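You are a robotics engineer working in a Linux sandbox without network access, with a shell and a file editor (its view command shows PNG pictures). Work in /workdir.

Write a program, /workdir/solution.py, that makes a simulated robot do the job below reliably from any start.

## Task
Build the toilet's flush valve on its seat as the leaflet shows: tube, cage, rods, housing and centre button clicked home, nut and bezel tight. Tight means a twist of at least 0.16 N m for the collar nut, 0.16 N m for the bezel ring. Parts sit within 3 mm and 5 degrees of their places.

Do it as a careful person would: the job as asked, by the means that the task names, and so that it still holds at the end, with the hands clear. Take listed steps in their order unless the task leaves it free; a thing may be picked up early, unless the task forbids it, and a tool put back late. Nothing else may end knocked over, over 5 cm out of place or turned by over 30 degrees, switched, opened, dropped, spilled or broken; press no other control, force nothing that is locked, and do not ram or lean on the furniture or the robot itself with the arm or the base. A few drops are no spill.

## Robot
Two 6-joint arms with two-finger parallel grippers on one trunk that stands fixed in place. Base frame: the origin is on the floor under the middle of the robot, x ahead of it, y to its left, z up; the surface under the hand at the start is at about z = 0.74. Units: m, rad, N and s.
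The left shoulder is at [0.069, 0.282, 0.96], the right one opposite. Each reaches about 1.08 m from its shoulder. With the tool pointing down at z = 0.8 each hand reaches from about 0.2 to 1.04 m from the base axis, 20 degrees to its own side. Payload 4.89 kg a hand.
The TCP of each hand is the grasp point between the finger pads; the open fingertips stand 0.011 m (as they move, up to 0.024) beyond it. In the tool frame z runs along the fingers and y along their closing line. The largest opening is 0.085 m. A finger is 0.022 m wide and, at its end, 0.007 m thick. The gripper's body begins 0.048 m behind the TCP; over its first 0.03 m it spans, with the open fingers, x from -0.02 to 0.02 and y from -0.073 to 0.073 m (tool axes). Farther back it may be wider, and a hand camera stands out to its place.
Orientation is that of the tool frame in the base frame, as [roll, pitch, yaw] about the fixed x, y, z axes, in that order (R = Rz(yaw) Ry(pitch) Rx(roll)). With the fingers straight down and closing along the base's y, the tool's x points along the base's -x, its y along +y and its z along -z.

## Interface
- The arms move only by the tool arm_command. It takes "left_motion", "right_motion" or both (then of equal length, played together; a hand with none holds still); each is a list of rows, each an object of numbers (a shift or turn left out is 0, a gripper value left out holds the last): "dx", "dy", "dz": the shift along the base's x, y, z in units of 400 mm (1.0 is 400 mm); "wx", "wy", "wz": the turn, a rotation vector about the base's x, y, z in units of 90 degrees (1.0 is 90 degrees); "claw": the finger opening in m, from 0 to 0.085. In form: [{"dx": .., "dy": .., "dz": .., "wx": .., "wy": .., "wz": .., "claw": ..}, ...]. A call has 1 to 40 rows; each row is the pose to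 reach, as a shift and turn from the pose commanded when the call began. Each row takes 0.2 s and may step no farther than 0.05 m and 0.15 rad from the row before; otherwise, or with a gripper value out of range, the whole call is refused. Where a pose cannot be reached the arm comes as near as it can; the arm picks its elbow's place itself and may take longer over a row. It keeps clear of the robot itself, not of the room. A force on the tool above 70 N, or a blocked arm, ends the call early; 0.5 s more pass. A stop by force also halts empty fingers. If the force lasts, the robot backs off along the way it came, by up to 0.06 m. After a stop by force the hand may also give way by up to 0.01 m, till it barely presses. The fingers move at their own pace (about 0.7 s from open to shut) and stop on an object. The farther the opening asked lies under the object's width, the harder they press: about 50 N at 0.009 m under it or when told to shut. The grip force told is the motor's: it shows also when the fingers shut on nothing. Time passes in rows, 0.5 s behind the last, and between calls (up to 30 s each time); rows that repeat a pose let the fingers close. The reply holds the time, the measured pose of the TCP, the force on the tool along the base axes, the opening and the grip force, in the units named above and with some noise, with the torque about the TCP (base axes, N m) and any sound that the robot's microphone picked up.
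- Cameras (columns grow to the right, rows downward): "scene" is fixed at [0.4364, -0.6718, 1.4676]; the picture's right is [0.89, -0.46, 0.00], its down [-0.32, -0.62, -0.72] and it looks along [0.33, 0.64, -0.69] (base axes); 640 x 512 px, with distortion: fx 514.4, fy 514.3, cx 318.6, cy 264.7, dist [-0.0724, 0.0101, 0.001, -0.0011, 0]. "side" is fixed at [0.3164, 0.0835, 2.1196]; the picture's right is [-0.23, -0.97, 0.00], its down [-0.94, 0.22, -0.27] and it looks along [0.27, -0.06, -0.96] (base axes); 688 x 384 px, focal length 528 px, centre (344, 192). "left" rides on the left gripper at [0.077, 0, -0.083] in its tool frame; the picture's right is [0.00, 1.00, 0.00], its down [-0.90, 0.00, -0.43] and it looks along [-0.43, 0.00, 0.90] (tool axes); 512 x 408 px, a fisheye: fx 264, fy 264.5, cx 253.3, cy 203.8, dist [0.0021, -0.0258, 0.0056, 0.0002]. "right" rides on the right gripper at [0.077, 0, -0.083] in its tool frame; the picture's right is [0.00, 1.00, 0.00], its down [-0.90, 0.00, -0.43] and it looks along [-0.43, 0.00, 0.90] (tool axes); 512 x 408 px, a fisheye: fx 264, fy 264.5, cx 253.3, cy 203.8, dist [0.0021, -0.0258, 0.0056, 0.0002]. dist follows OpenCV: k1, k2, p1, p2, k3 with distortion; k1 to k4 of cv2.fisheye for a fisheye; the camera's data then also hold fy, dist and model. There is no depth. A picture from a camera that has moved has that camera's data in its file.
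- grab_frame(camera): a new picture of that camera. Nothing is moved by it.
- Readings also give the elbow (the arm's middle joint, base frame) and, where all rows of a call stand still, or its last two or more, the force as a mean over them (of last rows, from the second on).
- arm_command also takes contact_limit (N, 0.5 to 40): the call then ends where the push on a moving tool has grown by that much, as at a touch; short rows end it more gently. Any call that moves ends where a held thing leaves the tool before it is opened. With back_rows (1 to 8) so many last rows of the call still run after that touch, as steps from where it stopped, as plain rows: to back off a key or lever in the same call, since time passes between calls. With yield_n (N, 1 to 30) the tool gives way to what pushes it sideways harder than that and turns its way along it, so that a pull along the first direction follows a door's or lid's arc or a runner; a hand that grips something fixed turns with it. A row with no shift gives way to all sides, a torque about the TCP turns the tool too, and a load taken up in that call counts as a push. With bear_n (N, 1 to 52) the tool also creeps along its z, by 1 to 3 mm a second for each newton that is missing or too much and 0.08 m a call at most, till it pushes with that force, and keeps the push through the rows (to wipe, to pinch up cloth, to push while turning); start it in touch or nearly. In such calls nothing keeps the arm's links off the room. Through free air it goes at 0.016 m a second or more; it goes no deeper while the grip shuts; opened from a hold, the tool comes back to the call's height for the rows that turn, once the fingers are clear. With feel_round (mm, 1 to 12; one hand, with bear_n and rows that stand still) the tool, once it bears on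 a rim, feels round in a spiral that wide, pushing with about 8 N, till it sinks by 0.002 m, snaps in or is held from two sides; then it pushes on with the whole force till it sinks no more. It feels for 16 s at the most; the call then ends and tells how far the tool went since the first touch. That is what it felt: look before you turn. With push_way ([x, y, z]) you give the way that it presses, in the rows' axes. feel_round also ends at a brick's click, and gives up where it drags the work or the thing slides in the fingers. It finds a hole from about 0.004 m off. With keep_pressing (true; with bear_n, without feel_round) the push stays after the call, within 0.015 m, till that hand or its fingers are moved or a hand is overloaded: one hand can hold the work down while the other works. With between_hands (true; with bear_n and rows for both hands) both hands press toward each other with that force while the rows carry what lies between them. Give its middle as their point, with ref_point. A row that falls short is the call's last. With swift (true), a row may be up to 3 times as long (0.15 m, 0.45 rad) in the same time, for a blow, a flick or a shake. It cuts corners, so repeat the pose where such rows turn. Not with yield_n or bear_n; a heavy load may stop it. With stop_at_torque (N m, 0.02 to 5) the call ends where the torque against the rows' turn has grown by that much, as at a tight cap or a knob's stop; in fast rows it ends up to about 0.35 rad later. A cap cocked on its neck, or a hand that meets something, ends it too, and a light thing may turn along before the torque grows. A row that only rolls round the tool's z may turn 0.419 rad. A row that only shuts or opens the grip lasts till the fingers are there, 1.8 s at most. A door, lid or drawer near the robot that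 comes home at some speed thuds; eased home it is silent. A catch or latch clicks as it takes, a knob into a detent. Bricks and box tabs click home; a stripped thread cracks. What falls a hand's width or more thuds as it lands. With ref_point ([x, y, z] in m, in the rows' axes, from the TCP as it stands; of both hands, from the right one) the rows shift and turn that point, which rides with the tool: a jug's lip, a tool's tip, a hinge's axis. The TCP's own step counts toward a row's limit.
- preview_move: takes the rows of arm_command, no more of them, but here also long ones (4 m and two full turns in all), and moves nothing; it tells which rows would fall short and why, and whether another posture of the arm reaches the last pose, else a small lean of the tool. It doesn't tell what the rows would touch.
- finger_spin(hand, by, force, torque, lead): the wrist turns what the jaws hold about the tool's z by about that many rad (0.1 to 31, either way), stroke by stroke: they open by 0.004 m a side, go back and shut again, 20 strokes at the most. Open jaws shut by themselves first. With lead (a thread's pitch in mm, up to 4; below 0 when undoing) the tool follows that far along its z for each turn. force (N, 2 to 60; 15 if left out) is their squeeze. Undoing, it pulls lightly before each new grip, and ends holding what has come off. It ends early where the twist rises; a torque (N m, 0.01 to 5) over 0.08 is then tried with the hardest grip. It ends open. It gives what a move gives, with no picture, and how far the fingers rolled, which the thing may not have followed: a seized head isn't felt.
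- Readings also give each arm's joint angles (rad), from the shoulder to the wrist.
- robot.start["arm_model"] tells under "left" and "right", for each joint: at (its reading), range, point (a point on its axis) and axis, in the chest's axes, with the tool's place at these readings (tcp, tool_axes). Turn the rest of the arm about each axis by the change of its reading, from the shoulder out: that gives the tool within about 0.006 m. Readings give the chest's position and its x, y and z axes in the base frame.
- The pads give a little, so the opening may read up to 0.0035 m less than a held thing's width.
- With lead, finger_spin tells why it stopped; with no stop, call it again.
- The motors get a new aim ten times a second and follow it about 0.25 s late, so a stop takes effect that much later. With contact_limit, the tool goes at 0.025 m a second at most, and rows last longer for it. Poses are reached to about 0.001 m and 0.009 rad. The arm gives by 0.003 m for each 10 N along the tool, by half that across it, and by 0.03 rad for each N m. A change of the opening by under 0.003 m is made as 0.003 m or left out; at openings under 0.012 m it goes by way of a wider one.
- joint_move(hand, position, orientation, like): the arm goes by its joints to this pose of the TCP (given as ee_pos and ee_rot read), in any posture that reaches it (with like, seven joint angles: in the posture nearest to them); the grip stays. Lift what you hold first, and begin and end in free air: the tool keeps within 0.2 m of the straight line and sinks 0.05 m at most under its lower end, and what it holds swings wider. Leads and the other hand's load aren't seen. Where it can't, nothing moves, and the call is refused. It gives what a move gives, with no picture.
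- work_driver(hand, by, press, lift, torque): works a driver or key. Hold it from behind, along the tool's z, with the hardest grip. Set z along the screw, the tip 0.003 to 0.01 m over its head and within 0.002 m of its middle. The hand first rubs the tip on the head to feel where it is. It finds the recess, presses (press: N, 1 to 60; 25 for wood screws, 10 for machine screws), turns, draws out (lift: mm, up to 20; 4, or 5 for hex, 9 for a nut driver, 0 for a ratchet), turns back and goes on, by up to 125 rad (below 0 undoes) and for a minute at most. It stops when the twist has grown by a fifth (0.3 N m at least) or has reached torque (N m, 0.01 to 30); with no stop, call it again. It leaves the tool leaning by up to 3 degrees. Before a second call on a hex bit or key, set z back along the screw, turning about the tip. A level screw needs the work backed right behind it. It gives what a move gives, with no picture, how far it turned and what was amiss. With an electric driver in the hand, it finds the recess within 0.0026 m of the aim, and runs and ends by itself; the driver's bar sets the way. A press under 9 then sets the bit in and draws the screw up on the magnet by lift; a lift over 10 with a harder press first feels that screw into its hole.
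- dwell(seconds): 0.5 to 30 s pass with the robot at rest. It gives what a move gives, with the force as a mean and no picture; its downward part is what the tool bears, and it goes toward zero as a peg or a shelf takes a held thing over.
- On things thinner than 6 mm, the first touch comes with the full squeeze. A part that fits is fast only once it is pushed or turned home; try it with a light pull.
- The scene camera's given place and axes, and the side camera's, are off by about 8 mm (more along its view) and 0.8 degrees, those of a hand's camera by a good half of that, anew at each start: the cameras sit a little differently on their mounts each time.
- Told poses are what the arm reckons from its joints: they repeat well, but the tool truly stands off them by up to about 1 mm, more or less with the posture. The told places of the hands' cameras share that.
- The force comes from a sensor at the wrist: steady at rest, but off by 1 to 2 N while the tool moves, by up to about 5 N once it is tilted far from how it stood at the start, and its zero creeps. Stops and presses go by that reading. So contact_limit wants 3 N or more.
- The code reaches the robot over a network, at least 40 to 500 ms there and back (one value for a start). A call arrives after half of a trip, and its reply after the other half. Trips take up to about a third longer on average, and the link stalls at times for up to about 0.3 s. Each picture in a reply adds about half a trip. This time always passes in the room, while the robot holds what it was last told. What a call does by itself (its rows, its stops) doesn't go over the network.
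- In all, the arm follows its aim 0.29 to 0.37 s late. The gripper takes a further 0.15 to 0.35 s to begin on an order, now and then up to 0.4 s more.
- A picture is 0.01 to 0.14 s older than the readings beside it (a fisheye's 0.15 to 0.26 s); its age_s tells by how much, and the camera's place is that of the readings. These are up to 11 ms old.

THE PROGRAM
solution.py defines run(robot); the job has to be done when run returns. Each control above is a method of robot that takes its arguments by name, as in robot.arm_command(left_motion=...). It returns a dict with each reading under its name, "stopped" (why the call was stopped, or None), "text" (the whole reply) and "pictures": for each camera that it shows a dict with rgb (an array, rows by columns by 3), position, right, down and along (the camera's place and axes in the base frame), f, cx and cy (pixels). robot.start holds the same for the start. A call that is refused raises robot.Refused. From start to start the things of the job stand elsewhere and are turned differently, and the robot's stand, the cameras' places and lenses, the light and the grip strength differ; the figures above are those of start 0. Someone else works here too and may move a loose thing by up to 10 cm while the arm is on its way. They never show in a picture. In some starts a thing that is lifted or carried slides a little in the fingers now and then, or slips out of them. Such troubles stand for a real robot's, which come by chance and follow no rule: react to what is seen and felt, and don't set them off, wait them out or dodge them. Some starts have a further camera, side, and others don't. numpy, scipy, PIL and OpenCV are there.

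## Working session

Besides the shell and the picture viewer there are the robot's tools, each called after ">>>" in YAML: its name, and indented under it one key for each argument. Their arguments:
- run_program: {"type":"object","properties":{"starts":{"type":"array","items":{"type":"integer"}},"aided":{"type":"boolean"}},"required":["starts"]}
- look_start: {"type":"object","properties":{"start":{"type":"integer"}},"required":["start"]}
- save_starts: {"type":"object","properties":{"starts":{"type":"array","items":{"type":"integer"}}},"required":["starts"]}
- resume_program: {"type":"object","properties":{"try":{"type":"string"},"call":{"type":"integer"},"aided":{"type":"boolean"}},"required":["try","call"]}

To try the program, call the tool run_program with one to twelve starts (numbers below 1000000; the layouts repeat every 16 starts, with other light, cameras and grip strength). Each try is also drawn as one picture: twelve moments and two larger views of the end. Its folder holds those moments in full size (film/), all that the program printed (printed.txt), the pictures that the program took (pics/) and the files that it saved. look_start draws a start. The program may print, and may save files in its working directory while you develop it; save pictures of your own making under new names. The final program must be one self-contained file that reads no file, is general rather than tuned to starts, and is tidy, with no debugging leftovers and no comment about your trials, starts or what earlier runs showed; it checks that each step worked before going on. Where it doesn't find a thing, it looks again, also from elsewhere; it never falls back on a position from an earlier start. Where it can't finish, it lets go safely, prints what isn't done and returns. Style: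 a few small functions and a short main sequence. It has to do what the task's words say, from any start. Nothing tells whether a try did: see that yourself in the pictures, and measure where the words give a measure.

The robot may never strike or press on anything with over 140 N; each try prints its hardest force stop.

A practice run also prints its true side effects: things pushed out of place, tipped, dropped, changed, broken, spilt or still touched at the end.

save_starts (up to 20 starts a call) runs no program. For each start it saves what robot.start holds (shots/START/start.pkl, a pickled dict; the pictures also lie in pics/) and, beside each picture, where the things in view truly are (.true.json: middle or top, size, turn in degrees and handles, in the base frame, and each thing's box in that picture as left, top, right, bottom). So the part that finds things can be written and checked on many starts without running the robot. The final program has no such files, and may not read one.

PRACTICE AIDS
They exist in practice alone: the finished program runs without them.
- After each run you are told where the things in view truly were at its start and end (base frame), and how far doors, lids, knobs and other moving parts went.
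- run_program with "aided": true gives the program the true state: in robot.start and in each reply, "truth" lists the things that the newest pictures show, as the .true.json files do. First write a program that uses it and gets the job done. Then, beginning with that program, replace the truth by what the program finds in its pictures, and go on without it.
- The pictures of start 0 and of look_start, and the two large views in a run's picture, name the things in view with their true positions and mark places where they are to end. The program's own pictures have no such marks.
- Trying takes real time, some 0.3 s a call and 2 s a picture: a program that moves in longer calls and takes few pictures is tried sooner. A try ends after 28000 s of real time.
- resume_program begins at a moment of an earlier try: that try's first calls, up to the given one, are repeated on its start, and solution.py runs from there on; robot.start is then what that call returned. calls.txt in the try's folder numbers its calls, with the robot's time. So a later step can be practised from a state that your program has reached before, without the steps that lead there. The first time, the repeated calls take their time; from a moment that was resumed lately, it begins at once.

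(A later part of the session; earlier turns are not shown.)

>>> run_program:
  starts: [32,33,34,35,36,37,40,41,42,43,44,45]

```text
start 32: the program ran to its end; ended at 60 s after 13 calls; force stops 0; side effects: none; picture: runs/029_start32/film.png
truly, at the start (base frame, m): seal disc middle [0.607, 0.266, 0.752], turned -152.0 degrees; ring float middle [0.705, 0.381, 0.755], turned -63.0 degrees; stop collar middle [0.716, 0.216, 0.748], turned -1.0 degrees; small float middle [0.727, 0.297, 0.756], turned -145.0 degrees; slider weight middle [0.921, -0.013, 0.751], turned -13.0 degrees; top bridge middle [0.654, -0.363, 0.745], turned -90.0 degrees; ring button middle [0.699, -0.199, 0.754], turned -159.0 degrees; overflow tube middle [0.854, 0.23, 0.83], turned -118.0 degrees; valve cage middle [0.592, -0.041, 0.786], turned -168.0 degrees; guide rod middle [0.832, 0.188, 0.787], turned -118.0 degrees; guide rod middle [0.812, 0.151, 0.787], turned -118.0 degrees; collar nut middle [0.556, -0.288, 0.746], turned 149.0 degrees; button housing middle [0.906, -0.25, 0.756], turned 161.0 degrees; centre button middle [0.928, -0.168, 0.75], turned 60.0 degrees; bezel ring middle [0.849, -0.133, 0.747], turned 38.0 degrees; parts holder middle [0.835, 0.193, 0.751], turned -118.0 degrees
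truly, at the end (base frame, m): seal disc middle [0.607, 0.266, 0.752], turned -152.0 degrees; ring float middle [0.705, 0.381, 0.755], turned -63.0 degrees; stop collar middle [0.716, 0.216, 0.748], turned -1.0 degrees; small float middle [0.727, 0.297, 0.756], turned -145.0 degrees; slider weight middle [0.921, -0.013, 0.751], turned -13.0 degrees; top bridge middle [0.654, -0.363, 0.745], turned -90.0 degrees; ring button middle [0.699, -0.199, 0.754], turned -159.0 degrees; overflow tube middle [0.854, 0.23, 0.83], turned -118.0 degrees; valve cage middle [0.592, -0.041, 0.786], turned -168.0 degrees; guide rod middle [0.832, 0.188, 0.787], turned -118.0 degrees; guide rod middle [0.812, 0.151, 0.787], turned -118.0 degrees; collar nut middle [0.556, -0.288, 0.746], turned 149.0 degrees; button housing middle [0.906, -0.25, 0.756], turned 161.0 degrees; centre button middle [0.928, -0.168, 0.75], turned 60.0 degrees; bezel ring middle [0.849, -0.133, 0.747], turned 38.0 degrees
Stopped: the seat was not found. Not done: seal disc, overflow tube, ring float, valve cage, first rod, second rod, slider weight, stop collar, small float, top bridge, collar nut, button housing, ring button, centre button, bezel ring.

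start 33: the program ran to its end; ended at 63 s after 13 calls; force stops 0; side effects: none; picture: runs/029_start33/film.png
truly, at the start (base frame, m): seal disc middle [0.469, 0.324, 0.752], turned 92.0 degrees; ring float middle [0.659, 0.191, 0.755], turned -168.0 degrees; stop collar middle [0.85, 0.345, 0.748], turned 127.0 degrees; small float middle [0.673, 0.292, 0.756], turned 114.0 degrees; slider weight middle [0.488, 0.445, 0.751], turned -157.0 degrees; top bridge middle [0.502, -0.018, 0.745], turned 137.0 degrees; ring button middle [0.422, -0.248, 0.754], turned 174.0 degrees; overflow tube middle [0.582, 0.476, 0.83], turned -74.0 degrees; valve cage middle [0.569, 0.296, 0.786], turned -89.0 degrees; guide rod middle [0.595, 0.43, 0.787], turned -74.0 degrees; guide rod middle [0.607, 0.39, 0.787], turned -74.0 degrees; collar nut middle [0.45, 0.206, 0.746], turned -108.0 degrees; button housing middle [0.663, 0.093, 0.756], turned 82.0 degrees; centre button middle [0.4, -0.041, 0.75], turned -23.0 degrees; bezel ring middle [0.571, -0.124, 0.747], turned -161.0 degrees; parts holder middle [0.593, 0.436, 0.751], turned -74.0 degrees
truly, at the end (base frame, m): seal disc middle [0.469, 0.324, 0.752], turned 92.0 degrees; ring float middle [0.659, 0.191, 0.755], turned -168.0 degrees; stop collar middle [0.85, 0.345, 0.748], turned 127.0 degrees; small float middle [0.673, 0.292, 0.756], turned 114.0 degrees; slider weight middle [0.488, 0.445, 0.751], turned -157.0 degrees; top bridge middle [0.502, -0.018, 0.745], turned 137.0 degrees; ring button middle [0.422, -0.248, 0.754], turned 174.0 degrees; overflow tube middle [0.582, 0.476, 0.83], turned -74.0 degrees; valve cage middle [0.569, 0.296, 0.786], turned -89.0 degrees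; guide rod middle [0.595, 0.43, 0.787], turned -74.0 degrees; guide rod middle [0.607, 0.39, 0.787], turned -74.0 degrees; collar nut middle [0.45, 0.206, 0.746], turned -108.0 degrees; button housing middle [0.663, 0.093, 0.756], turned 82.0 degrees; centre button middle [0.4, -0.041, 0.75], turned -23.0 degrees; bezel ring middle [0.571, -0.124, 0.747], turned -161.0 degrees; parts holder middle [0.593, 0.436, 0.751], turned -74.0 degrees
Stopped: the seat was not found. Not done: seal disc, overflow tube, ring float, valve cage, first rod, second rod, slider weight, stop collar, small float, top bridge, collar nut, button housing, ring button, centre button, bezel ring.

start 34: the program ran to its end; ended at 59 s after 13 calls; force stops 0; side effects: none; picture: runs/029_start34/film.png
truly, at the start (base frame, m): seal disc middle [0.527, 0.156, 0.752], turned -96.0 degrees; ring float middle [0.504, 0.047, 0.755], turned 36.0 degrees; stop collar middle [0.531, 0.281, 0.748], turned 165.0 degrees; small float middle [0.748, 0.289, 0.756], turned -94.0 degrees; slider weight middle [0.461, 0.293, 0.751], turned 76.0 degrees; top bridge middle [0.481, -0.163, 0.745], turned 65.0 degrees; ring button middle [0.586, -0.221, 0.754], turned 97.0 degrees; overflow tube middle [0.629, 0.316, 0.83], turned -96.0 degrees; valve cage middle [0.529, 0.406, 0.786], turned 5.0 degrees; guide rod middle [0.624, 0.268, 0.787], turned -96.0 degrees; guide rod middle [0.62, 0.226, 0.787], turned -96.0 degrees; collar nut middle [0.692, -0.191, 0.746], turned 117.0 degrees; button housing middle [0.746, -0.341, 0.756], turned -17.0 degrees; centre button middle [0.723, -0.024, 0.75], turned -51.0 degrees; bezel ring middle [0.736, 0.091, 0.747], turned -86.0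 degrees; parts holder middle [0.624, 0.274, 0.751], turned -96.0 degrees
truly, at the end (base frame, m): seal disc middle [0.527, 0.156, 0.752], turned -96.0 degrees; ring float middle [0.504, 0.047, 0.755], turned 36.0 degrees; stop collar middle [0.531, 0.281, 0.748], turned 165.0 degrees; small float middle [0.748, 0.289, 0.756], turned -94.0 degrees; slider weight middle [0.461, 0.293, 0.751], turned 76.0 degrees; top bridge middle [0.481, -0.163, 0.745], turned 65.0 degrees; ring button middle [0.586, -0.221, 0.754], turned 97.0 degrees; overflow tube middle [0.629, 0.316, 0.83], turned -96.0 degrees; valve cage middle [0.529, 0.406, 0.786], turned 5.0 degrees; guide rod middle [0.624, 0.268, 0.787], turned -96.0 degrees; guide rod middle [0.62, 0.226, 0.787], turned -96.0 degrees; collar nut middle [0.692, -0.191, 0.746], turned 117.0 degrees; button housing middle [0.746, -0.341, 0.756], turned -17.0 degrees; centre button middle [0.723, -0.024, 0.75], turned -51.0 degrees; bezel ring middle [0.736, 0.091, 0.747], turned -86.0 degrees; parts holder middle [0.624, 0.274, 0.751], turned -96.0 degrees
Stopped: the seat was not found. Not done: seal disc, overflow tube, ring float, valve cage, first rod, second rod, slider weight, stop collar, small float, top bridge, collar nut, button housing, ring button, centre button, bezel ring.

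start 35: the program ran to its end; ended at 62 s after 13 calls; force stops 0; side effects: none; picture: runs/029_start35/film.png
truly, at the start (base frame, m): seal disc middle [0.549, -0.04, 0.752], turned -158.0 degrees; ring float middle [0.718, 0.287, 0.755], turned -103.0 degrees; stop collar middle [0.551, 0.28, 0.748], turned -79.0 degrees; small float middle [0.504, 0.352, 0.756], turned -31.0 degrees; slider weight middle [0.799, 0.266, 0.751], turned -178.0 degrees; top bridge middle [0.735, -0.287, 0.745], turned -42.0 degrees; ring button middle [0.537, -0.191, 0.754], turned -44.0 degrees; overflow tube middle [0.786, 0.446, 0.83], turned -86.0 degrees; valve cage middle [0.54, 0.133, 0.786], turned 91.0 degrees; guide rod middle [0.789, 0.398, 0.787], turned -86.0 degrees; guide rod middle [0.792, 0.356, 0.787], turned -86.0 degrees; collar nut middle [0.771, 0.001, 0.746], turned -144.0 degrees; button housing middle [0.824, 0.167, 0.756], turned -165.0 degrees; centre button middle [0.796, -0.067, 0.75], turned -161.0 degrees; bezel ring middle [0.643, -0.166, 0.747], turned -14.0 degrees; parts holder middle [0.789, 0.404, 0.751], turned -86.0 degrees
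truly, at the end (base frame, m): seal disc middle [0.549, -0.04, 0.752], turned -158.0 degrees; ring float middle [0.718, 0.287, 0.755], turned -103.0 degrees; stop collar middle [0.551, 0.28, 0.748], turned -79.0 degrees; small float middle [0.504, 0.352, 0.756], turned -31.0 degrees; slider weight middle [0.799, 0.266, 0.751], turned -178.0 degrees; top bridge middle [0.735, -0.287, 0.745], turned -42.0 degrees; ring button middle [0.537, -0.191, 0.754], turned -44.0 degrees; overflow tube middle [0.786, 0.446, 0.83], turned -86.0 degrees; valve cage middle [0.54, 0.133, 0.786], turned 91.0 degrees; guide rod middle [0.789, 0.398, 0.787], turned -86.0 degrees; guide rod middle [0.792, 0.356, 0.787], turned -86.0 degrees; collar nut middle [0.771, 0.001, 0.746], turned -144.0 degrees; button housing middle [0.824, 0.167, 0.756], turned -165.0 degrees; centre button middle [0.796, -0.067, 0.75], turned -161.0 degrees; bezel ring middle [0.643, -0.166, 0.747], turned -14.0 degrees
Stopped: the seat was not found. Not done: seal disc, overflow tube, ring float, valve cage, first rod, second rod, slider weight, stop collar, small float, top bridge, collar nut, button housing, ring button, centre button, bezel ring.

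start 36: the program ran to its end; ended at 60 s after 13 calls; force stops 0; side effects: none; picture: runs/029_start36/film.png
truly, at the start (base frame, m): seal disc middle [0.787, 0.125, 0.752], turned 27.0 degrees; ring float middle [0.475, 0.111, 0.755], turned 146.0 degrees; stop collar middle [0.808, 0.391, 0.748], turned 38.0 degrees; small float middle [0.807, 0.271, 0.756], turned 175.0 degrees; slider weight middle [0.505, 0.372, 0.751], turned -139.0 degrees; top bridge middle [0.798, -0.066, 0.745], turned -175.0 degrees; ring button middle [0.483, -0.125, 0.754], turned -109.0 degrees; overflow tube middle [0.618, 0.386, 0.83], turned -61.0 degrees; valve cage middle [0.492, 0.238, 0.786], turned -2.0 degrees; guide rod middle [0.642, 0.344, 0.787], turned -61.0 degrees; guide rod middle [0.662, 0.308, 0.787], turned -61.0 degrees; collar nut middle [0.724, -0.311, 0.746], turned -117.0 degrees; button housing middle [0.556, -0.173, 0.756], turned 96.0 degrees; centre button middle [0.506, -0.041, 0.75], turned 79.0 degrees; bezel ring middle [0.723, -0.171, 0.747], turned 113.0 degrees; parts holder middle [0.639, 0.35, 0.751], turned -61.0 degrees
truly, at the end (base frame, m): seal disc middle [0.787, 0.125, 0.752], turned 27.0 degrees; ring float middle [0.475, 0.111, 0.755], turned 146.0 degrees; stop collar middle [0.808, 0.391, 0.748], turned 38.0 degrees; small float middle [0.807, 0.271, 0.756], turned 175.0 degrees; slider weight middle [0.505, 0.372, 0.751], turned -139.0 degrees; top bridge middle [0.798, -0.066, 0.745], turned -175.0 degrees; ring button middle [0.483, -0.125, 0.754], turned -109.0 degrees; overflow tube middle [0.618, 0.386, 0.83], turned -61.0 degrees; valve cage middle [0.492, 0.238, 0.786], turned -2.0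 degrees; guide rod middle [0.642, 0.344, 0.787], turned -61.0 degrees; guide rod middle [0.662, 0.308, 0.787], turned -61.0 degrees; collar nut middle [0.724, -0.311, 0.746], turned -117.0 degrees; button housing middle [0.556, -0.173, 0.756], turned 96.0 degrees; centre button middle [0.506, -0.041, 0.75], turned 79.0 degrees; bezel ring middle [0.723, -0.171, 0.747], turned 113.0 degrees; parts holder middle [0.639, 0.35, 0.751], turned -61.0 degrees
Stopped: the seat was not found. Not done: seal disc, overflow tube, ring float, valve cage, first rod, second rod, slider weight, stop collar, small float, top bridge, collar nut, button housing, ring button, centre button, bezel ring.

start 37: the program ran to its end; ended at 60 s after 13 calls; force stops 0; side effects: none; picture: runs/029_start37/film.png
truly, at the start (base frame, m): seal disc middle [0.46, 0.277, 0.752], turned -14.0 degrees; ring float middle [0.843, 0.241, 0.755], turned -4.0 degrees; stop collar middle [0.693, 0.356, 0.748], turned -153.0 degrees; small float middle [0.453, 0.116, 0.756], turned -83.0 degrees; slider weight middle [0.601, 0.344, 0.751], turned 103.0 degrees; top bridge middle [0.584, -0.265, 0.745], turned 133.0 degrees; ring button middle [0.489, -0.373, 0.754], turned 18.0 degrees; overflow tube middle [0.625, 0.26, 0.83], turned -89.0 degrees; valve cage middle [0.768, -0.041, 0.786], turned 118.0 degrees; guide rod middle [0.627, 0.212, 0.787], turned -89.0 degrees; guide rod middle [0.628, 0.17, 0.787], turned -89.0 degrees; collar nut middle [0.525, 0.098, 0.746], turned -23.0 degrees; button housing middle [0.644, -0.385, 0.756], turned 173.0 degrees; centre button middle [0.685, -0.171, 0.75], turned -141.0 degrees; bezel ring middle [0.491, -0.075, 0.747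], turned 92.0 degrees; parts holder middle [0.626, 0.218, 0.751], turned -89.0 degrees
truly, at the end (base frame, m): seal disc middle [0.46, 0.277, 0.752], turned -14.0 degrees; ring float middle [0.843, 0.241, 0.755], turned -4.0 degrees; stop collar middle [0.693, 0.356, 0.748], turned -153.0 degrees; small float middle [0.453, 0.116, 0.756], turned -83.0 degrees; slider weight middle [0.601, 0.344, 0.751], turned 103.0 degrees; top bridge middle [0.584, -0.265, 0.745], turned 133.0 degrees; ring button middle [0.489, -0.373, 0.754], turned 18.0 degrees; overflow tube middle [0.625, 0.26, 0.83], turned -89.0 degrees; valve cage middle [0.768, -0.041, 0.786], turned 118.0 degrees; guide rod middle [0.627, 0.212, 0.787], turned -89.0 degrees; guide rod middle [0.628, 0.17, 0.787], turned -89.0 degrees; collar nut middle [0.525, 0.098, 0.746], turned -23.0 degrees; button housing middle [0.644, -0.385, 0.756], turned 173.0 degrees; centre button middle [0.685, -0.171, 0.75], turned -141.0 degrees; bezel ring middle [0.491, -0.075, 0.747], turned 92.0 degrees
Stopped: the seat was not found. Not done: seal disc, overflow tube, ring float, valve cage, first rod, second rod, slider weight, stop collar, small float, top bridge, collar nut, button housing, ring button, centre button, bezel ring.

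start 40: the program ran to its end; ended at 59 s after 13 calls; force stops 0; side effects: none; picture: runs/029_start40/film.png
truly, at the start (base frame, m): seal disc middle [0.398, 0.092, 0.752], turned -160.0 degrees; ring float middle [0.412, 0.527, 0.755], turned 48.0 degrees; stop collar middle [0.49, 0.503, 0.748], turned -151.0 degrees; small float middle [0.451, 0.365, 0.756], turned -64.0 degrees; slider weight middle [0.341, 0.267, 0.751], turned -152.0 degrees; top bridge middle [0.55, -0.342, 0.745], turned 75.0 degrees; ring button middle [0.406, -0.09, 0.754], turned -154.0 degrees; overflow tube middle [0.706, 0.247, 0.83], turned -109.0 degrees; valve cage middle [0.424, 0.247, 0.786], turned -91.0 degrees; guide rod middle [0.69, 0.202, 0.787], turned -109.0 degrees; guide rod middle [0.676, 0.162, 0.787], turned -109.0 degrees; collar nut middle [0.71, 0.06, 0.746], turned -64.0 degrees; button housing middle [0.503, -0.169, 0.756], turned 80.0 degrees; centre button middle [0.387, -0.203, 0.75], turned 113.0 degrees; bezel ring middle [0.663, -0.068, 0.747], turned -13.0 degrees; parts holder middle [0.692, 0.207, 0.751], turned -109.0 degrees
truly, at the end (base frame, m): seal disc middle [0.398, 0.092, 0.752], turned -160.0 degrees; ring float middle [0.412, 0.527, 0.755], turned 48.0 degrees; stop collar middle [0.49, 0.503, 0.748], turned -151.0 degrees; small float middle [0.451, 0.365, 0.756], turned -64.0 degrees; slider weight middle [0.341, 0.267, 0.751], turned -152.0 degrees; top bridge middle [0.55, -0.342, 0.745], turned 75.0 degrees; ring button middle [0.406, -0.09, 0.754], turned -154.0 degrees; overflow tube middle [0.706, 0.247, 0.83], turned -109.0 degrees; valve cage middle [0.424, 0.247, 0.786], turned -91.0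 degrees; guide rod middle [0.69, 0.202, 0.787], turned -109.0 degrees; guide rod middle [0.676, 0.162, 0.787], turned -109.0 degrees; collar nut middle [0.71, 0.06, 0.746], turned -64.0 degrees; button housing middle [0.503, -0.169, 0.756], turned 80.0 degrees; centre button middle [0.387, -0.203, 0.75], turned 113.0 degrees; bezel ring middle [0.663, -0.068, 0.747], turned -13.0 degrees
Stopped: the seat was not found. Not done: seal disc, overflow tube, ring float, valve cage, first rod, second rod, slider weight, stop collar, small float, top bridge, collar nut, button housing, ring button, centre button, bezel ring.

start 41: the program ran to its end; ended at 60 s after 13 calls; force stops 0; side effects: none; picture: runs/029_start41/film.png
truly, at the start (base frame, m): seal disc middle [0.583, 0.05, 0.752], turned 159.0 degrees; ring float middle [0.805, 0.112, 0.755], turned 37.0 degrees; stop collar middle [0.789, 0.299, 0.748], turned 106.0 degrees; small float middle [0.547, 0.189, 0.756], turned -37.0 degrees; slider weight middle [0.581, 0.25, 0.751], turned -162.0 degrees; top bridge middle [0.674, -0.224, 0.745], turned 101.0 degrees; ring button middle [0.697, -0.347, 0.754], turned -144.0 degrees; overflow tube middle [0.71, 0.244, 0.83], turned -121.0 degrees; valve cage middle [0.863, -0.008, 0.786], turned 112.0 degrees; guide rod middle [0.685, 0.203, 0.787], turned -121.0 degrees; guide rod middle [0.663, 0.167, 0.787], turned -121.0 degrees; collar nut middle [0.582, -0.112, 0.746], turned -26.0 degrees; button housing middle [0.753, -0.187, 0.756], turned -159.0 degrees; centre button middle [0.875, -0.367, 0.75], turned -136.0 degrees; bezel ring middle [0.853, -0.234, 0.747], turned 175.0 degrees; parts holder middle [0.688, 0.208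, 0.751], turned -121.0 degrees
truly, at the end (base frame, m): seal disc middle [0.583, 0.05, 0.752], turned 159.0 degrees; ring float middle [0.805, 0.112, 0.755], turned 37.0 degrees; stop collar middle [0.789, 0.299, 0.748], turned 106.0 degrees; small float middle [0.547, 0.189, 0.756], turned -37.0 degrees; slider weight middle [0.581, 0.25, 0.751], turned -162.0 degrees; top bridge middle [0.674, -0.224, 0.745], turned 101.0 degrees; ring button middle [0.697, -0.347, 0.754], turned -144.0 degrees; overflow tube middle [0.71, 0.244, 0.83], turned -121.0 degrees; valve cage middle [0.863, -0.008, 0.786], turned 112.0 degrees; guide rod middle [0.685, 0.203, 0.787], turned -121.0 degrees; guide rod middle [0.663, 0.167, 0.787], turned -121.0 degrees; collar nut middle [0.582, -0.112, 0.746], turned -26.0 degrees; button housing middle [0.753, -0.187, 0.756], turned -159.0 degrees; centre button middle [0.875, -0.367, 0.75], turned -136.0 degrees; bezel ring middle [0.853, -0.234, 0.747], turned 175.0 degrees
Stopped: the seat was not found. Not done: seal disc, overflow tube, ring float, valve cage, first rod, second rod, slider weight, stop collar, small float, top bridge, collar nut, button housing, ring button, centre button, bezel ring.

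start 42: the program ran to its end; ended at 56 s after 13 calls; force stops 0; side effects: none; picture: runs/029_start42/film.png
truly, at the start (base frame, m): seal disc middle [0.752, -0.117, 0.752], turned -47.0 degrees; ring float middle [0.506, 0.053, 0.755], turned 107.0 degrees; stop collar middle [0.583, 0.142, 0.748], turned 69.0 degrees; small float middle [0.816, 0.081, 0.756], turned -111.0 degrees; slider weight middle [0.525, 0.205, 0.751], turned -83.0 degrees; top bridge middle [0.505, -0.159, 0.745], turned -117.0 degrees; ring button middle [0.64, -0.246, 0.754], turned 33.0 degrees; overflow tube middle [0.696, 0.27, 0.83], turned -85.0 degrees; valve cage middle [0.695, 0.075, 0.786], turned 109.0 degrees; guide rod middle [0.7, 0.222, 0.787], turned -85.0 degrees; guide rod middle [0.704, 0.18, 0.787], turned -85.0 degrees; collar nut middle [0.597, -0.409, 0.746], turned 7.0 degrees; button housing middle [0.643, -0.333, 0.756], turned -32.0 degrees; centre button middle [0.486, -0.299, 0.75], turned -39.0 degrees; bezel ring middle [0.599, -0.543, 0.747], turned 97.0 degrees; parts holder middle [0.7, 0.228, 0.751], turned -85.0 degrees
truly, at the end (base frame, m): seal disc middle [0.752, -0.117, 0.752], turned -47.0 degrees; ring float middle [0.506, 0.053, 0.755], turned 107.0 degrees; stop collar middle [0.583, 0.142, 0.748], turned 69.0 degrees; small float middle [0.816, 0.081, 0.756], turned -111.0 degrees; slider weight middle [0.525, 0.205, 0.751], turned -83.0 degrees; top bridge middle [0.505, -0.159, 0.745], turned -117.0 degrees; ring button middle [0.64, -0.246, 0.754], turned 33.0 degrees; overflow tube middle [0.696, 0.27, 0.83], turned -85.0 degrees; valve cage middle [0.695, 0.075, 0.786], turned 109.0 degrees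; guide rod middle [0.7, 0.222, 0.787], turned -85.0 degrees; guide rod middle [0.704, 0.18, 0.787], turned -85.0 degrees; collar nut middle [0.597, -0.409, 0.746], turned 7.0 degrees; button housing middle [0.643, -0.333, 0.756], turned -32.0 degrees; centre button middle [0.486, -0.299, 0.75], turned -39.0 degrees; bezel ring middle [0.599, -0.543, 0.747], turned 97.0 degrees
Stopped: the seat was not found. Not done: seal disc, overflow tube, ring float, valve cage, first rod, second rod, slider weight, stop collar, small float, top bridge, collar nut, button housing, ring button, centre button, bezel ring.

start 43: the program ran to its end; ended at 60 s after 13 calls; force stops 0; side effects: none; picture: runs/029_start43/film.png
truly, at the start (base frame, m): seal disc middle [0.659, 0.17, 0.752], turned 39.0 degrees; ring float middle [0.422, 0.284, 0.755], turned 50.0 degrees; stop collar middle [0.422, 0.143, 0.748], turned -24.0 degrees; small float middle [0.73, 0.029, 0.756], turned -52.0 degrees; slider weight middle [0.502, 0.11, 0.751], turned 167.0 degrees; top bridge middle [0.486, -0.273, 0.745], turned -108.0 degrees; ring button middle [0.43, -0.445, 0.754], turned 33.0 degrees; overflow tube middle [0.547, 0.286, 0.83], turned -95.0 degrees; valve cage middle [0.695, -0.093, 0.786], turned 5.0 degrees; guide rod middle [0.543, 0.239, 0.787], turned -95.0 degrees; guide rod middle [0.54, 0.197, 0.787], turned -95.0 degrees; collar nut middle [0.645, -0.228, 0.746], turned -8.0 degrees; button housing middle [0.458, -0.053, 0.756], turned 11.0 degrees; centre button middle [0.393, -0.256, 0.75], turned 18.0 degrees; bezel ring middle [0.738, -0.245, 0.747], turned 171.0 degrees; parts holder middle [0.544, 0.245, 0.751], turned -95.0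 degrees
truly, at the end (base frame, m): seal disc middle [0.659, 0.17, 0.752], turned 39.0 degrees; ring float middle [0.422, 0.284, 0.755], turned 50.0 degrees; stop collar middle [0.422, 0.143, 0.748], turned -24.0 degrees; small float middle [0.73, 0.029, 0.756], turned -52.0 degrees; slider weight middle [0.502, 0.11, 0.751], turned 167.0 degrees; top bridge middle [0.486, -0.273, 0.745], turned -108.0 degrees; ring button middle [0.43, -0.445, 0.754], turned 33.0 degrees; overflow tube middle [0.547, 0.286, 0.83], turned -95.0 degrees; valve cage middle [0.695, -0.093, 0.786], turned 5.0 degrees; guide rod middle [0.543, 0.239, 0.787], turned -95.0 degrees; guide rod middle [0.54, 0.197, 0.787], turned -95.0 degrees; collar nut middle [0.645, -0.228, 0.746], turned -8.0 degrees; button housing middle [0.458, -0.053, 0.756], turned 11.0 degrees; centre button middle [0.393, -0.256, 0.75], turned 18.0 degrees; bezel ring middle [0.738, -0.245, 0.747], turned 171.0 degrees; parts holder middle [0.544, 0.245, 0.751], turned -95.0 degrees
Stopped: the seat was not found. Not done: seal disc, overflow tube, ring float, valve cage, first rod, second rod, slider weight, stop collar, small float, top bridge, collar nut, button housing, ring button, centre button, bezel ring.

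start 44: the program ran to its end; ended at 58 s after 13 calls; force stops 0; side effects: none; picture: runs/029_start44/film.png
truly, at the start (base frame, m): seal disc middle [0.816, -0.054, 0.752], turned 158.0 degrees; ring float middle [0.51, -0.11, 0.755], turned -124.0 degrees; stop collar middle [0.592, 0.211, 0.748], turned -54.0 degrees; small float middle [0.786, 0.328, 0.756], turned -50.0 degrees; slider weight middle [0.573, 0.28, 0.751], turned -83.0 degrees; top bridge middle [0.569, -0.004, 0.745], turned -84.0 degrees; ring button middle [0.699, -0.434, 0.754], turned 52.0 degrees; overflow tube middle [0.721, 0.157, 0.83], turned -120.0 degrees; valve cage middle [0.826, 0.179, 0.786], turned -96.0 degrees; guide rod middle [0.697, 0.115, 0.787], turned -120.0 degrees; guide rod middle [0.676, 0.079, 0.787], turned -120.0 degrees; collar nut middle [0.542, -0.344, 0.746], turned 29.0 degrees; button housing middle [0.664, -0.269, 0.756], turned -25.0 degrees; centre button middle [0.572, -0.219, 0.75], turned 106.0 degrees; bezel ring middle [0.791, -0.187, 0.747], turned 32.0 degrees; parts holder middle [0.7, 0.12, 0.751], turned -120.0 degrees
truly, at the end (base frame, m): seal disc middle [0.816, -0.054, 0.752], turned 158.0 degrees; ring float middle [0.51, -0.11, 0.755], turned -124.0 degrees; stop collar middle [0.592, 0.211, 0.748], turned -54.0 degrees; small float middle [0.786, 0.328, 0.756], turned -50.0 degrees; slider weight middle [0.573, 0.28, 0.751], turned -83.0 degrees; top bridge middle [0.569, -0.004, 0.745], turned -84.0 degrees; ring button middle [0.699, -0.434, 0.754], turned 52.0 degrees; overflow tube middle [0.721, 0.157, 0.83], turned -120.0 degrees; valve cage middle [0.826, 0.179, 0.786], turned -96.0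 degrees; guide rod middle [0.697, 0.115, 0.787], turned -120.0 degrees; guide rod middle [0.676, 0.079, 0.787], turned -120.0 degrees; collar nut middle [0.542, -0.344, 0.746], turned 29.0 degrees; button housing middle [0.664, -0.269, 0.756], turned -25.0 degrees; centre button middle [0.572, -0.219, 0.75], turned 106.0 degrees; bezel ring middle [0.791, -0.187, 0.747], turned 32.0 degrees
Stopped: the seat was not found. Not done: seal disc, overflow tube, ring float, valve cage, first rod, second rod, slider weight, stop collar, small float, top bridge, collar nut, button housing, ring button, centre button, bezel ring.

start 45: the program ran to its end; ended at 58 s after 13 calls; force stops 0; side effects: none; picture: runs/029_start45/film.png
truly, at the start (base frame, m): seal disc middle [0.844, 0.236, 0.752], turned -83.0 degrees; ring float middle [0.653, 0.114, 0.755], turned -169.0 degrees; stop collar middle [0.551, 0.335, 0.748], turned -99.0 degrees; small float middle [0.822, 0.358, 0.756], turned 14.0 degrees; slider weight middle [0.828, 0.041, 0.751], turned -105.0 degrees; top bridge middle [0.53, -0.435, 0.745], turned -123.0 degrees; ring button middle [0.799, -0.298, 0.754], turned 61.0 degrees; overflow tube middle [0.614, 0.319, 0.83], turned -65.0 degrees; valve cage middle [0.527, -0.053, 0.786], turned 30.0 degrees; guide rod middle [0.635, 0.276, 0.787], turned -65.0 degrees; guide rod middle [0.653, 0.238, 0.787], turned -65.0 degrees; collar nut middle [0.775, -0.053, 0.746], turned -100.0 degrees; button housing middle [0.609, -0.303, 0.756], turned -5.0 degrees; centre button middle [0.641, -0.485, 0.75], turned 147.0 degrees; bezel ring middle [0.686, -0.21, 0.747], turned 167.0 degrees; parts holder middle [0.632, 0.281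, 0.751], turned -65.0 degrees
truly, at the end (base frame, m): seal disc middle [0.844, 0.236, 0.752], turned -83.0 degrees; ring float middle [0.653, 0.114, 0.755], turned -169.0 degrees; stop collar middle [0.551, 0.335, 0.748], turned -99.0 degrees; small float middle [0.822, 0.358, 0.756], turned 14.0 degrees; slider weight middle [0.828, 0.041, 0.751], turned -105.0 degrees; top bridge middle [0.53, -0.435, 0.745], turned -123.0 degrees; ring button middle [0.799, -0.298, 0.754], turned 61.0 degrees; overflow tube middle [0.614, 0.319, 0.83], turned -65.0 degrees; valve cage middle [0.527, -0.053, 0.786], turned 30.0 degrees; guide rod middle [0.635, 0.276, 0.787], turned -65.0 degrees; guide rod middle [0.653, 0.238, 0.787], turned -65.0 degrees; collar nut middle [0.775, -0.053, 0.746], turned -100.0 degrees; button housing middle [0.609, -0.303, 0.756], turned -5.0 degrees; centre button middle [0.641, -0.485, 0.75], turned 147.0 degrees; bezel ring middle [0.686, -0.21, 0.747], turned 167.0 degrees; parts holder middle [0.632, 0.281, 0.751], turned -65.0 degrees
Stopped: the seat was not found. Not done: seal disc, overflow tube, ring float, valve cage, first rod, second rod, slider weight, stop collar, small float, top bridge, collar nut, button housing, ring button, centre button, bezel ring.
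```

```bash
cd /workdir && ls && wc -l src/*.py && cat src/00_geom.py
```

```text
build.sh
dev.py
geo.py
lib0.py
pics
runs
shots
solution.py
src
src_v1
src_v2
start0
tmp
  275 src/00_geom.py
   57 src/05_parts.py
  157 src/10_vision.py
  131 src/15_survey.py
  184 src/20_hand.py
  174 src/30_bench.py
  146 src/40_plan.py
  310 src/50_job.py
 1434 total
"""Builds the toilet's flush valve on its seat, in the order of the leaflet.

Lengths are in mm, angles in rad, forces in N; poses are 4 x 4 matrices in the base frame.
Things are found by fitting their outlines to the pictures of the two hand cameras.
"""
import itertools
import re
from contextlib import suppress
from dataclasses import dataclass, replace
from functools import cached_property, lru_cache

import cv2
import numpy as np
from numpy.linalg import inv, norm
from scipy.optimize import least_squares
from scipy.spatial.transform import Rotation

TABLE = 740.0


class Failed(Exception):
    """A step could not be done."""


# ---------------------------------------------------------------- poses

def twist(v):
    """Pose (or stack of poses) from a shift and a rotation vector."""
    v = np.asarray(v, float)
    out = np.zeros(v.shape[:-1] + (4, 4))
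    out[..., :3, :3] = Rotation.from_rotvec(v[..., 3:]).as_matrix()
    out[..., :3, 3] = v[..., :3]
    out[..., 3, 3] = 1
    return out


def pose(x=0, y=0, z=0, yaw=0, pitch=0):
    return twist([x, y, z, 0, 0, yaw]) @ twist([0, 0, 0, 0, pitch, 0])


def tool_pose(x, y, z, yaw=0, lean=0):
    """Fingers down; at yaw 0 the camera is on the robot's side, and a lean above 0 brings it to the top."""
    return pose(x, y, z, yaw, np.pi + lean)


def raised(frame, height):
    return pose(z=height) @ frame


def level(frame):
    """The frame with the same origin and the base's axes."""
    return pose(*frame[:3, 3])


def apply(frame, points):
    return points @ np.swapaxes(frame[..., :3, :3], -1, -2) + frame[..., None, :3, 3]


def turn_vector(frame):
    return Rotation.from_matrix(frame[:3, :3]).as_rotvec()


def heading(vector):
    return np.arctan2(vector[1], vector[0])


def wrap(angle):
    return (angle + np.pi) % (2 * np.pi) - np.pi


def grid(*axes):
    return np.stack(np.meshgrid(*axes, indexing="ij"), -1).reshape(-1, len(axes))


# ---------------------------------------------------------------- shapes

def circle(z, radius, x=0):
    angle = np.linspace(0, 2 * np.pi, int(np.clip(2.5 * radius, 20, 64)), endpoint=False)
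    cos, sin = np.cos(angle), np.sin(angle)
    return np.c_[x + radius * cos, radius * sin, z + 0 * cos, -sin, cos, 0 * cos]


def segment(a, b):
    a, step = np.array(a, float), np.subtract(b, a)
    count = int(np.clip(norm(step) / 3, 2, 20))
    return np.c_[a + np.outer((np.arange(count) + 0.5) / count, step), np.tile(step / norm(step), (count, 1))]


def span(start, way, low, high):
    """The stretch of the rays start + t * way that lies between low and high, for one coordinate."""
    way = np.where(abs(way) < 1e-9, 1e-9, way)
    a, b = (low - start) / way, (high - start) / way
    return np.minimum(a, b), np.maximum(a, b)


@dataclass(frozen=True)
class Shape:
    """A solid, z up from its foot. Edges are rows of a point and its tangent."""
    rings: tuple = ()   # (z from, z to, inner radius, outer radius, x)
    boxes: tuple = ()   # (x from, x to, y from, y to, z from, z to)
    marks: tuple = ()   # circles on its faces: (z, radius, x)

    def __add__(self, other):
        return Shape(self.rings + other.rings, self.boxes + other.boxes, self.marks + other.marks)

    def shifted(self, dx, dz):
        return Shape(tuple((a + dz, b + dz, inner, outer, x + dx) for a, b, inner, outer, x in self.rings),
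                     tuple((a + dx, b + dx, c, d, e + dz, f + dz) for a, b, c, d, e, f in self.boxes),
                     tuple((z + dz, radius, x + dx) for z, radius, x in self.marks))

    @cached_property
    def height(self):
        return max([ring[1] for ring in self.rings] + [box[5] for box in self.boxes])

    @cached_property
    def radius(self):
        return max([0] + [ring[3] for ring in self.rings])

    @cached_property
    def creases(self):
        """The edges that stay in place whichever side they are seen from."""
        def solid(z, radius, x):
            return any(a < z < b and inner < radius < outer and at == x for a, b, inner, outer, at in self.rings)
        rims = {(z, r, ring[4]) for ring in self.rings for z in ring[:2] for r in ring[2:4] if r}
        edges = [circle(z, r, x) for z, r, x in sorted(rims)
                 if sum(solid(z + dz, r + dr, x) for dz in (-0.1, 0.1) for dr in (-0.1, 0.1)) % 2]
        edges += [circle(*mark) for mark in self.marks]
        for x0, x1, y0, y1, _, top in self.boxes:
            corners = [(x0, y0, top), (x1, y0, top), (x1, y1, top), (x0, y1, top)]
            edges += [segment(corners[i - 1], corners[i]) for i in range(4)]
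        return np.vstack(edges)

    def outline(self, eye):
        """The edges and the silhouettes that are seen from eye."""
        edges = [self.creases]
        for low, high, _, radius, x in self.rings:
            away = np.hypot(eye[0] - x, eye[1])
            if away > 1.2 * radius and high - low > 8:
                for angle in heading((eye[0] - x, eye[1])) + np.array([-1, 1]) * np.arccos(radius / away):
                    at = (x + radius * np.cos(angle), radius * np.sin(angle))
                    edges.append(segment((*at, low), (*at, high)))
        edges = np.vstack(edges)
        return edges[~self.hides(edges[:, :3], eye)]

    def hides(self, points, eye, skin=0.15):
        """Which of the points this solid, less its skin, hides from eye."""
        way = eye - points
        hidden = np.zeros(len(points), bool)
        for low, high, inner, outer, x in self.rings:
            enter, leave = np.clip(span(points[:, 2], way[:, 2], low + skin, high - skin), 0, 1)
            start, flat = points[:, :2] - (x, 0), way[:, :2]
            nearest = np.clip(-(start * flat).sum(1) / ((flat ** 2).sum(1) + 1e-9), enter, leave)
            least, *ends = (norm(start + t[:, None] * flat, axis=1) for t in (nearest, enter, leave))
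            hidden |= (enter < leave) & (least < outer - skin) & (np.maximum(*ends) > (inner and inner + skin))
        for box in self.boxes:
            enter, leave = np.clip(span(points, way, np.add(box[::2], skin), np.subtract(box[1::2], skin)), 0, 1)
            hidden |= enter.max(1) < leave.min(1)
        return hidden

    def distance(self, points, far=12):
        """The least distance of the points from this solid, up to far; below 0 inside it."""
        points = points[((points > self.bounds[0] - far) & (points < self.bounds[1] + far)).all(1)]
        if not len(points):
            return far
        beyond = [np.maximum(box[::2] - points, points - box[1::2]) for box in self.boxes]
        for low, high, inner, outer, x in self.rings:
            radius, z = np.hypot(points[:, 0] - x, points[:, 1]), points[:, 2]
            beyond.append(np.stack([np.maximum(radius - outer, (inner or -outer) - radius), low - z, z - high], 1))
        beyond = np.vstack(beyond)
        return min(far, (norm(np.maximum(beyond, 0), axis=1) + np.minimum(beyond.max(1), 0)).min())

    @cached_property
    def bounds(self):
        return self.hull.min(0), self.hull.max(0)

    @cached_property
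    def filled(self):
        return Shape(tuple((low, high, 0, outer, x) for low, high, _, outer, x in self.rings), self.boxes)

    @cached_property
    def hull(self):
        """Points on its outside, for testing clearance."""
        points = [circle(z, outer, x)[::2, :3] for low, high, _, outer, x in self.rings
                  for z in np.linspace(low, high, 2 + int((high - low) / 25))]
        points += [grid(*(np.linspace(a, b, min(2 + int((b - a) / 16), 9)) for a, b in zip(box[::2], box[1::2])))
                   for box in self.boxes]
        return np.vstack(points)


def turned(*rings, marks=()):
    return Shape(rings=tuple((*ring, 0) for ring in rings), marks=marks)


def lying(shape):
    """How a round part rests on its side, with its middle over the origin."""
    return pose(-shape.height / 2, 0, shape.radius, pitch=np.pi / 2)


def reversed_(shape, frame):
    """The same place, with the ends changed over."""
    return frame @ twist([0, 0, shape.height, np.pi, 0, 0])


def spacing(shape, frame, others):
    """The least distance from a solid to the others, which are (shape, pose) pairs."""
    own = apply(frame, shape.hull)
    theirs = np.vstack([apply(at, other.hull) for other, at in others])
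    return min([shape.distance(apply(inv(frame), theirs))]
               + [other.distance(apply(inv(at), own)) for other, at in others if other.boxes])


def lowest(shape, frame):
    return apply(frame, shape.hull)[:, 2].min()


def misplaced(shape, frame, others):
    """Whether a solid, seen from above, lies in one of the others, or else hangs in the air."""
    x, y, base = *(frame @ (0, 0, shape.height / 2, 1))[:2], lowest(shape, frame)
    inside, borne = (any(other.filled.distance(apply(inv(at), grid([x], [y], base + heights))) < within for other, at in others)
                     for heights, within in ((np.arange(8, 60, 6), 6), (np.array([-3]), 0)))
    return inside or base > TABLE + 10 and not borne


SEAT = turned((34, 37, 0, 46), (37, 43, 24, 43.3), (43, 49, 24, 36.5)) + Shape(
    boxes=((-85, 85, -62, 62, 22, 34),), marks=((34, 8, 66.4), (34, 8, -66.4)))
HOLDER = Shape(boxes=((-65, 65, -28, 28, 0, 22),))
LEAFLET = Shape(boxes=((0, 150, -225, 225, 0, 315),))
ROD = turned((0, 69, 0, 5.9), (69, 82.6, 0, 4))
ROD_X = 37
SHAPES = {
    "seat": SEAT,
    "holder": HOLDER,
    "leaflet": LEAFLET,
    "seal disc": turned((0, 6, 0, 23), (6, 10, 0, 32), (10, 24, 14.3, 18.1)),
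    "overflow tube": turned((0, 168, 11.4, 13.8), marks=((158.2, 13.8, 0), (163, 13.8, 0))),
    "ring float": turned((0, 30, 14.7, 27.9)),
    "valve cage": turned((0, 68, 37, 40.6), (68, 71, 14.6, 40.6), (71, 92, 14.6, 20.5)) + Shape(
        rings=((68, 84, 6.3, 9.5, ROD_X), (68, 84, 6.3, 9.5, -ROD_X))),
    "first rod": ROD,
    "second rod": ROD,
    "slider weight": turned((0, 22, 6.3, 14.3)),
    "stop collar": turned((0, 16, 6.3, 10.9)),
    "small float": turned((0, 32, 6.3, 14.3)),
    "top bridge": Shape(boxes=((-50, 50, -21, 21, 0, 10),), marks=((10, 14.8, 0), (10, 4.8, ROD_X), (10, 4.8, -ROD_X))),
    "collar nut": turned((0, 12, 14.1, 20.1)),
    "button housing": turned((0, 12.3, 14, 17.5), (12.3, 16.5, 0, 25.5), (16.5, 32, 22.3, 25.5)),
    "ring button": turned((0, 15.7, 10.4, 21.8), (15.7, 28, 10.4, 19.3)),
    "centre button": turned((0, 37, 0, 10), (37, 38, 0, 9.2), marks=((38, 6.3, 0),)),
    "bezel ring": turned((0, 10, 25.5, 28.4), (10, 13, 19.9, 28.4)),
}

CAMERA = twist([77, 0, -83, 0, -0.4451, 0]) @ pose(yaw=np.pi / 2)
WRIST = Shape(rings=((-200, -100, 0, 39, 0), (-300, -200, 0, 58, 0)),
              boxes=((-59, -33, -19, 19, -122, -84), (66, 101, -14, 14, -118, -84)))


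def fingertip(gap):
    """How far the fingertips stand beyond the TCP."""
    return np.interp(gap, (0, 20, 40, 60, 70, 85), (24.1, 24.2, 22.6, 18.8, 16.2, 11.1))


@lru_cache(maxsize=None)
def gripper(gap):
    """Fingers and palm in the tool frame, at an opening in whole mm."""
    pad, tip = gap / 2, fingertip(gap)
    finger = ((-11, 11, pad, pad + 7, tip - 8, tip), (-11, 11, pad, pad + 14, tip - 38, tip - 8),
              (-20, 20, pad, pad + 30, tip - 52, tip - 35))
    other = tuple((a, b, -d, -c, e, f) for a, b, c, d, e, f in finger)
    return Shape(boxes=finger + other + ((-20, 20, -73, 73, -100, -48),))



@lru_cache(maxsize=None)
def whole_hand(gap):
    return gripper(gap) + WRIST
```

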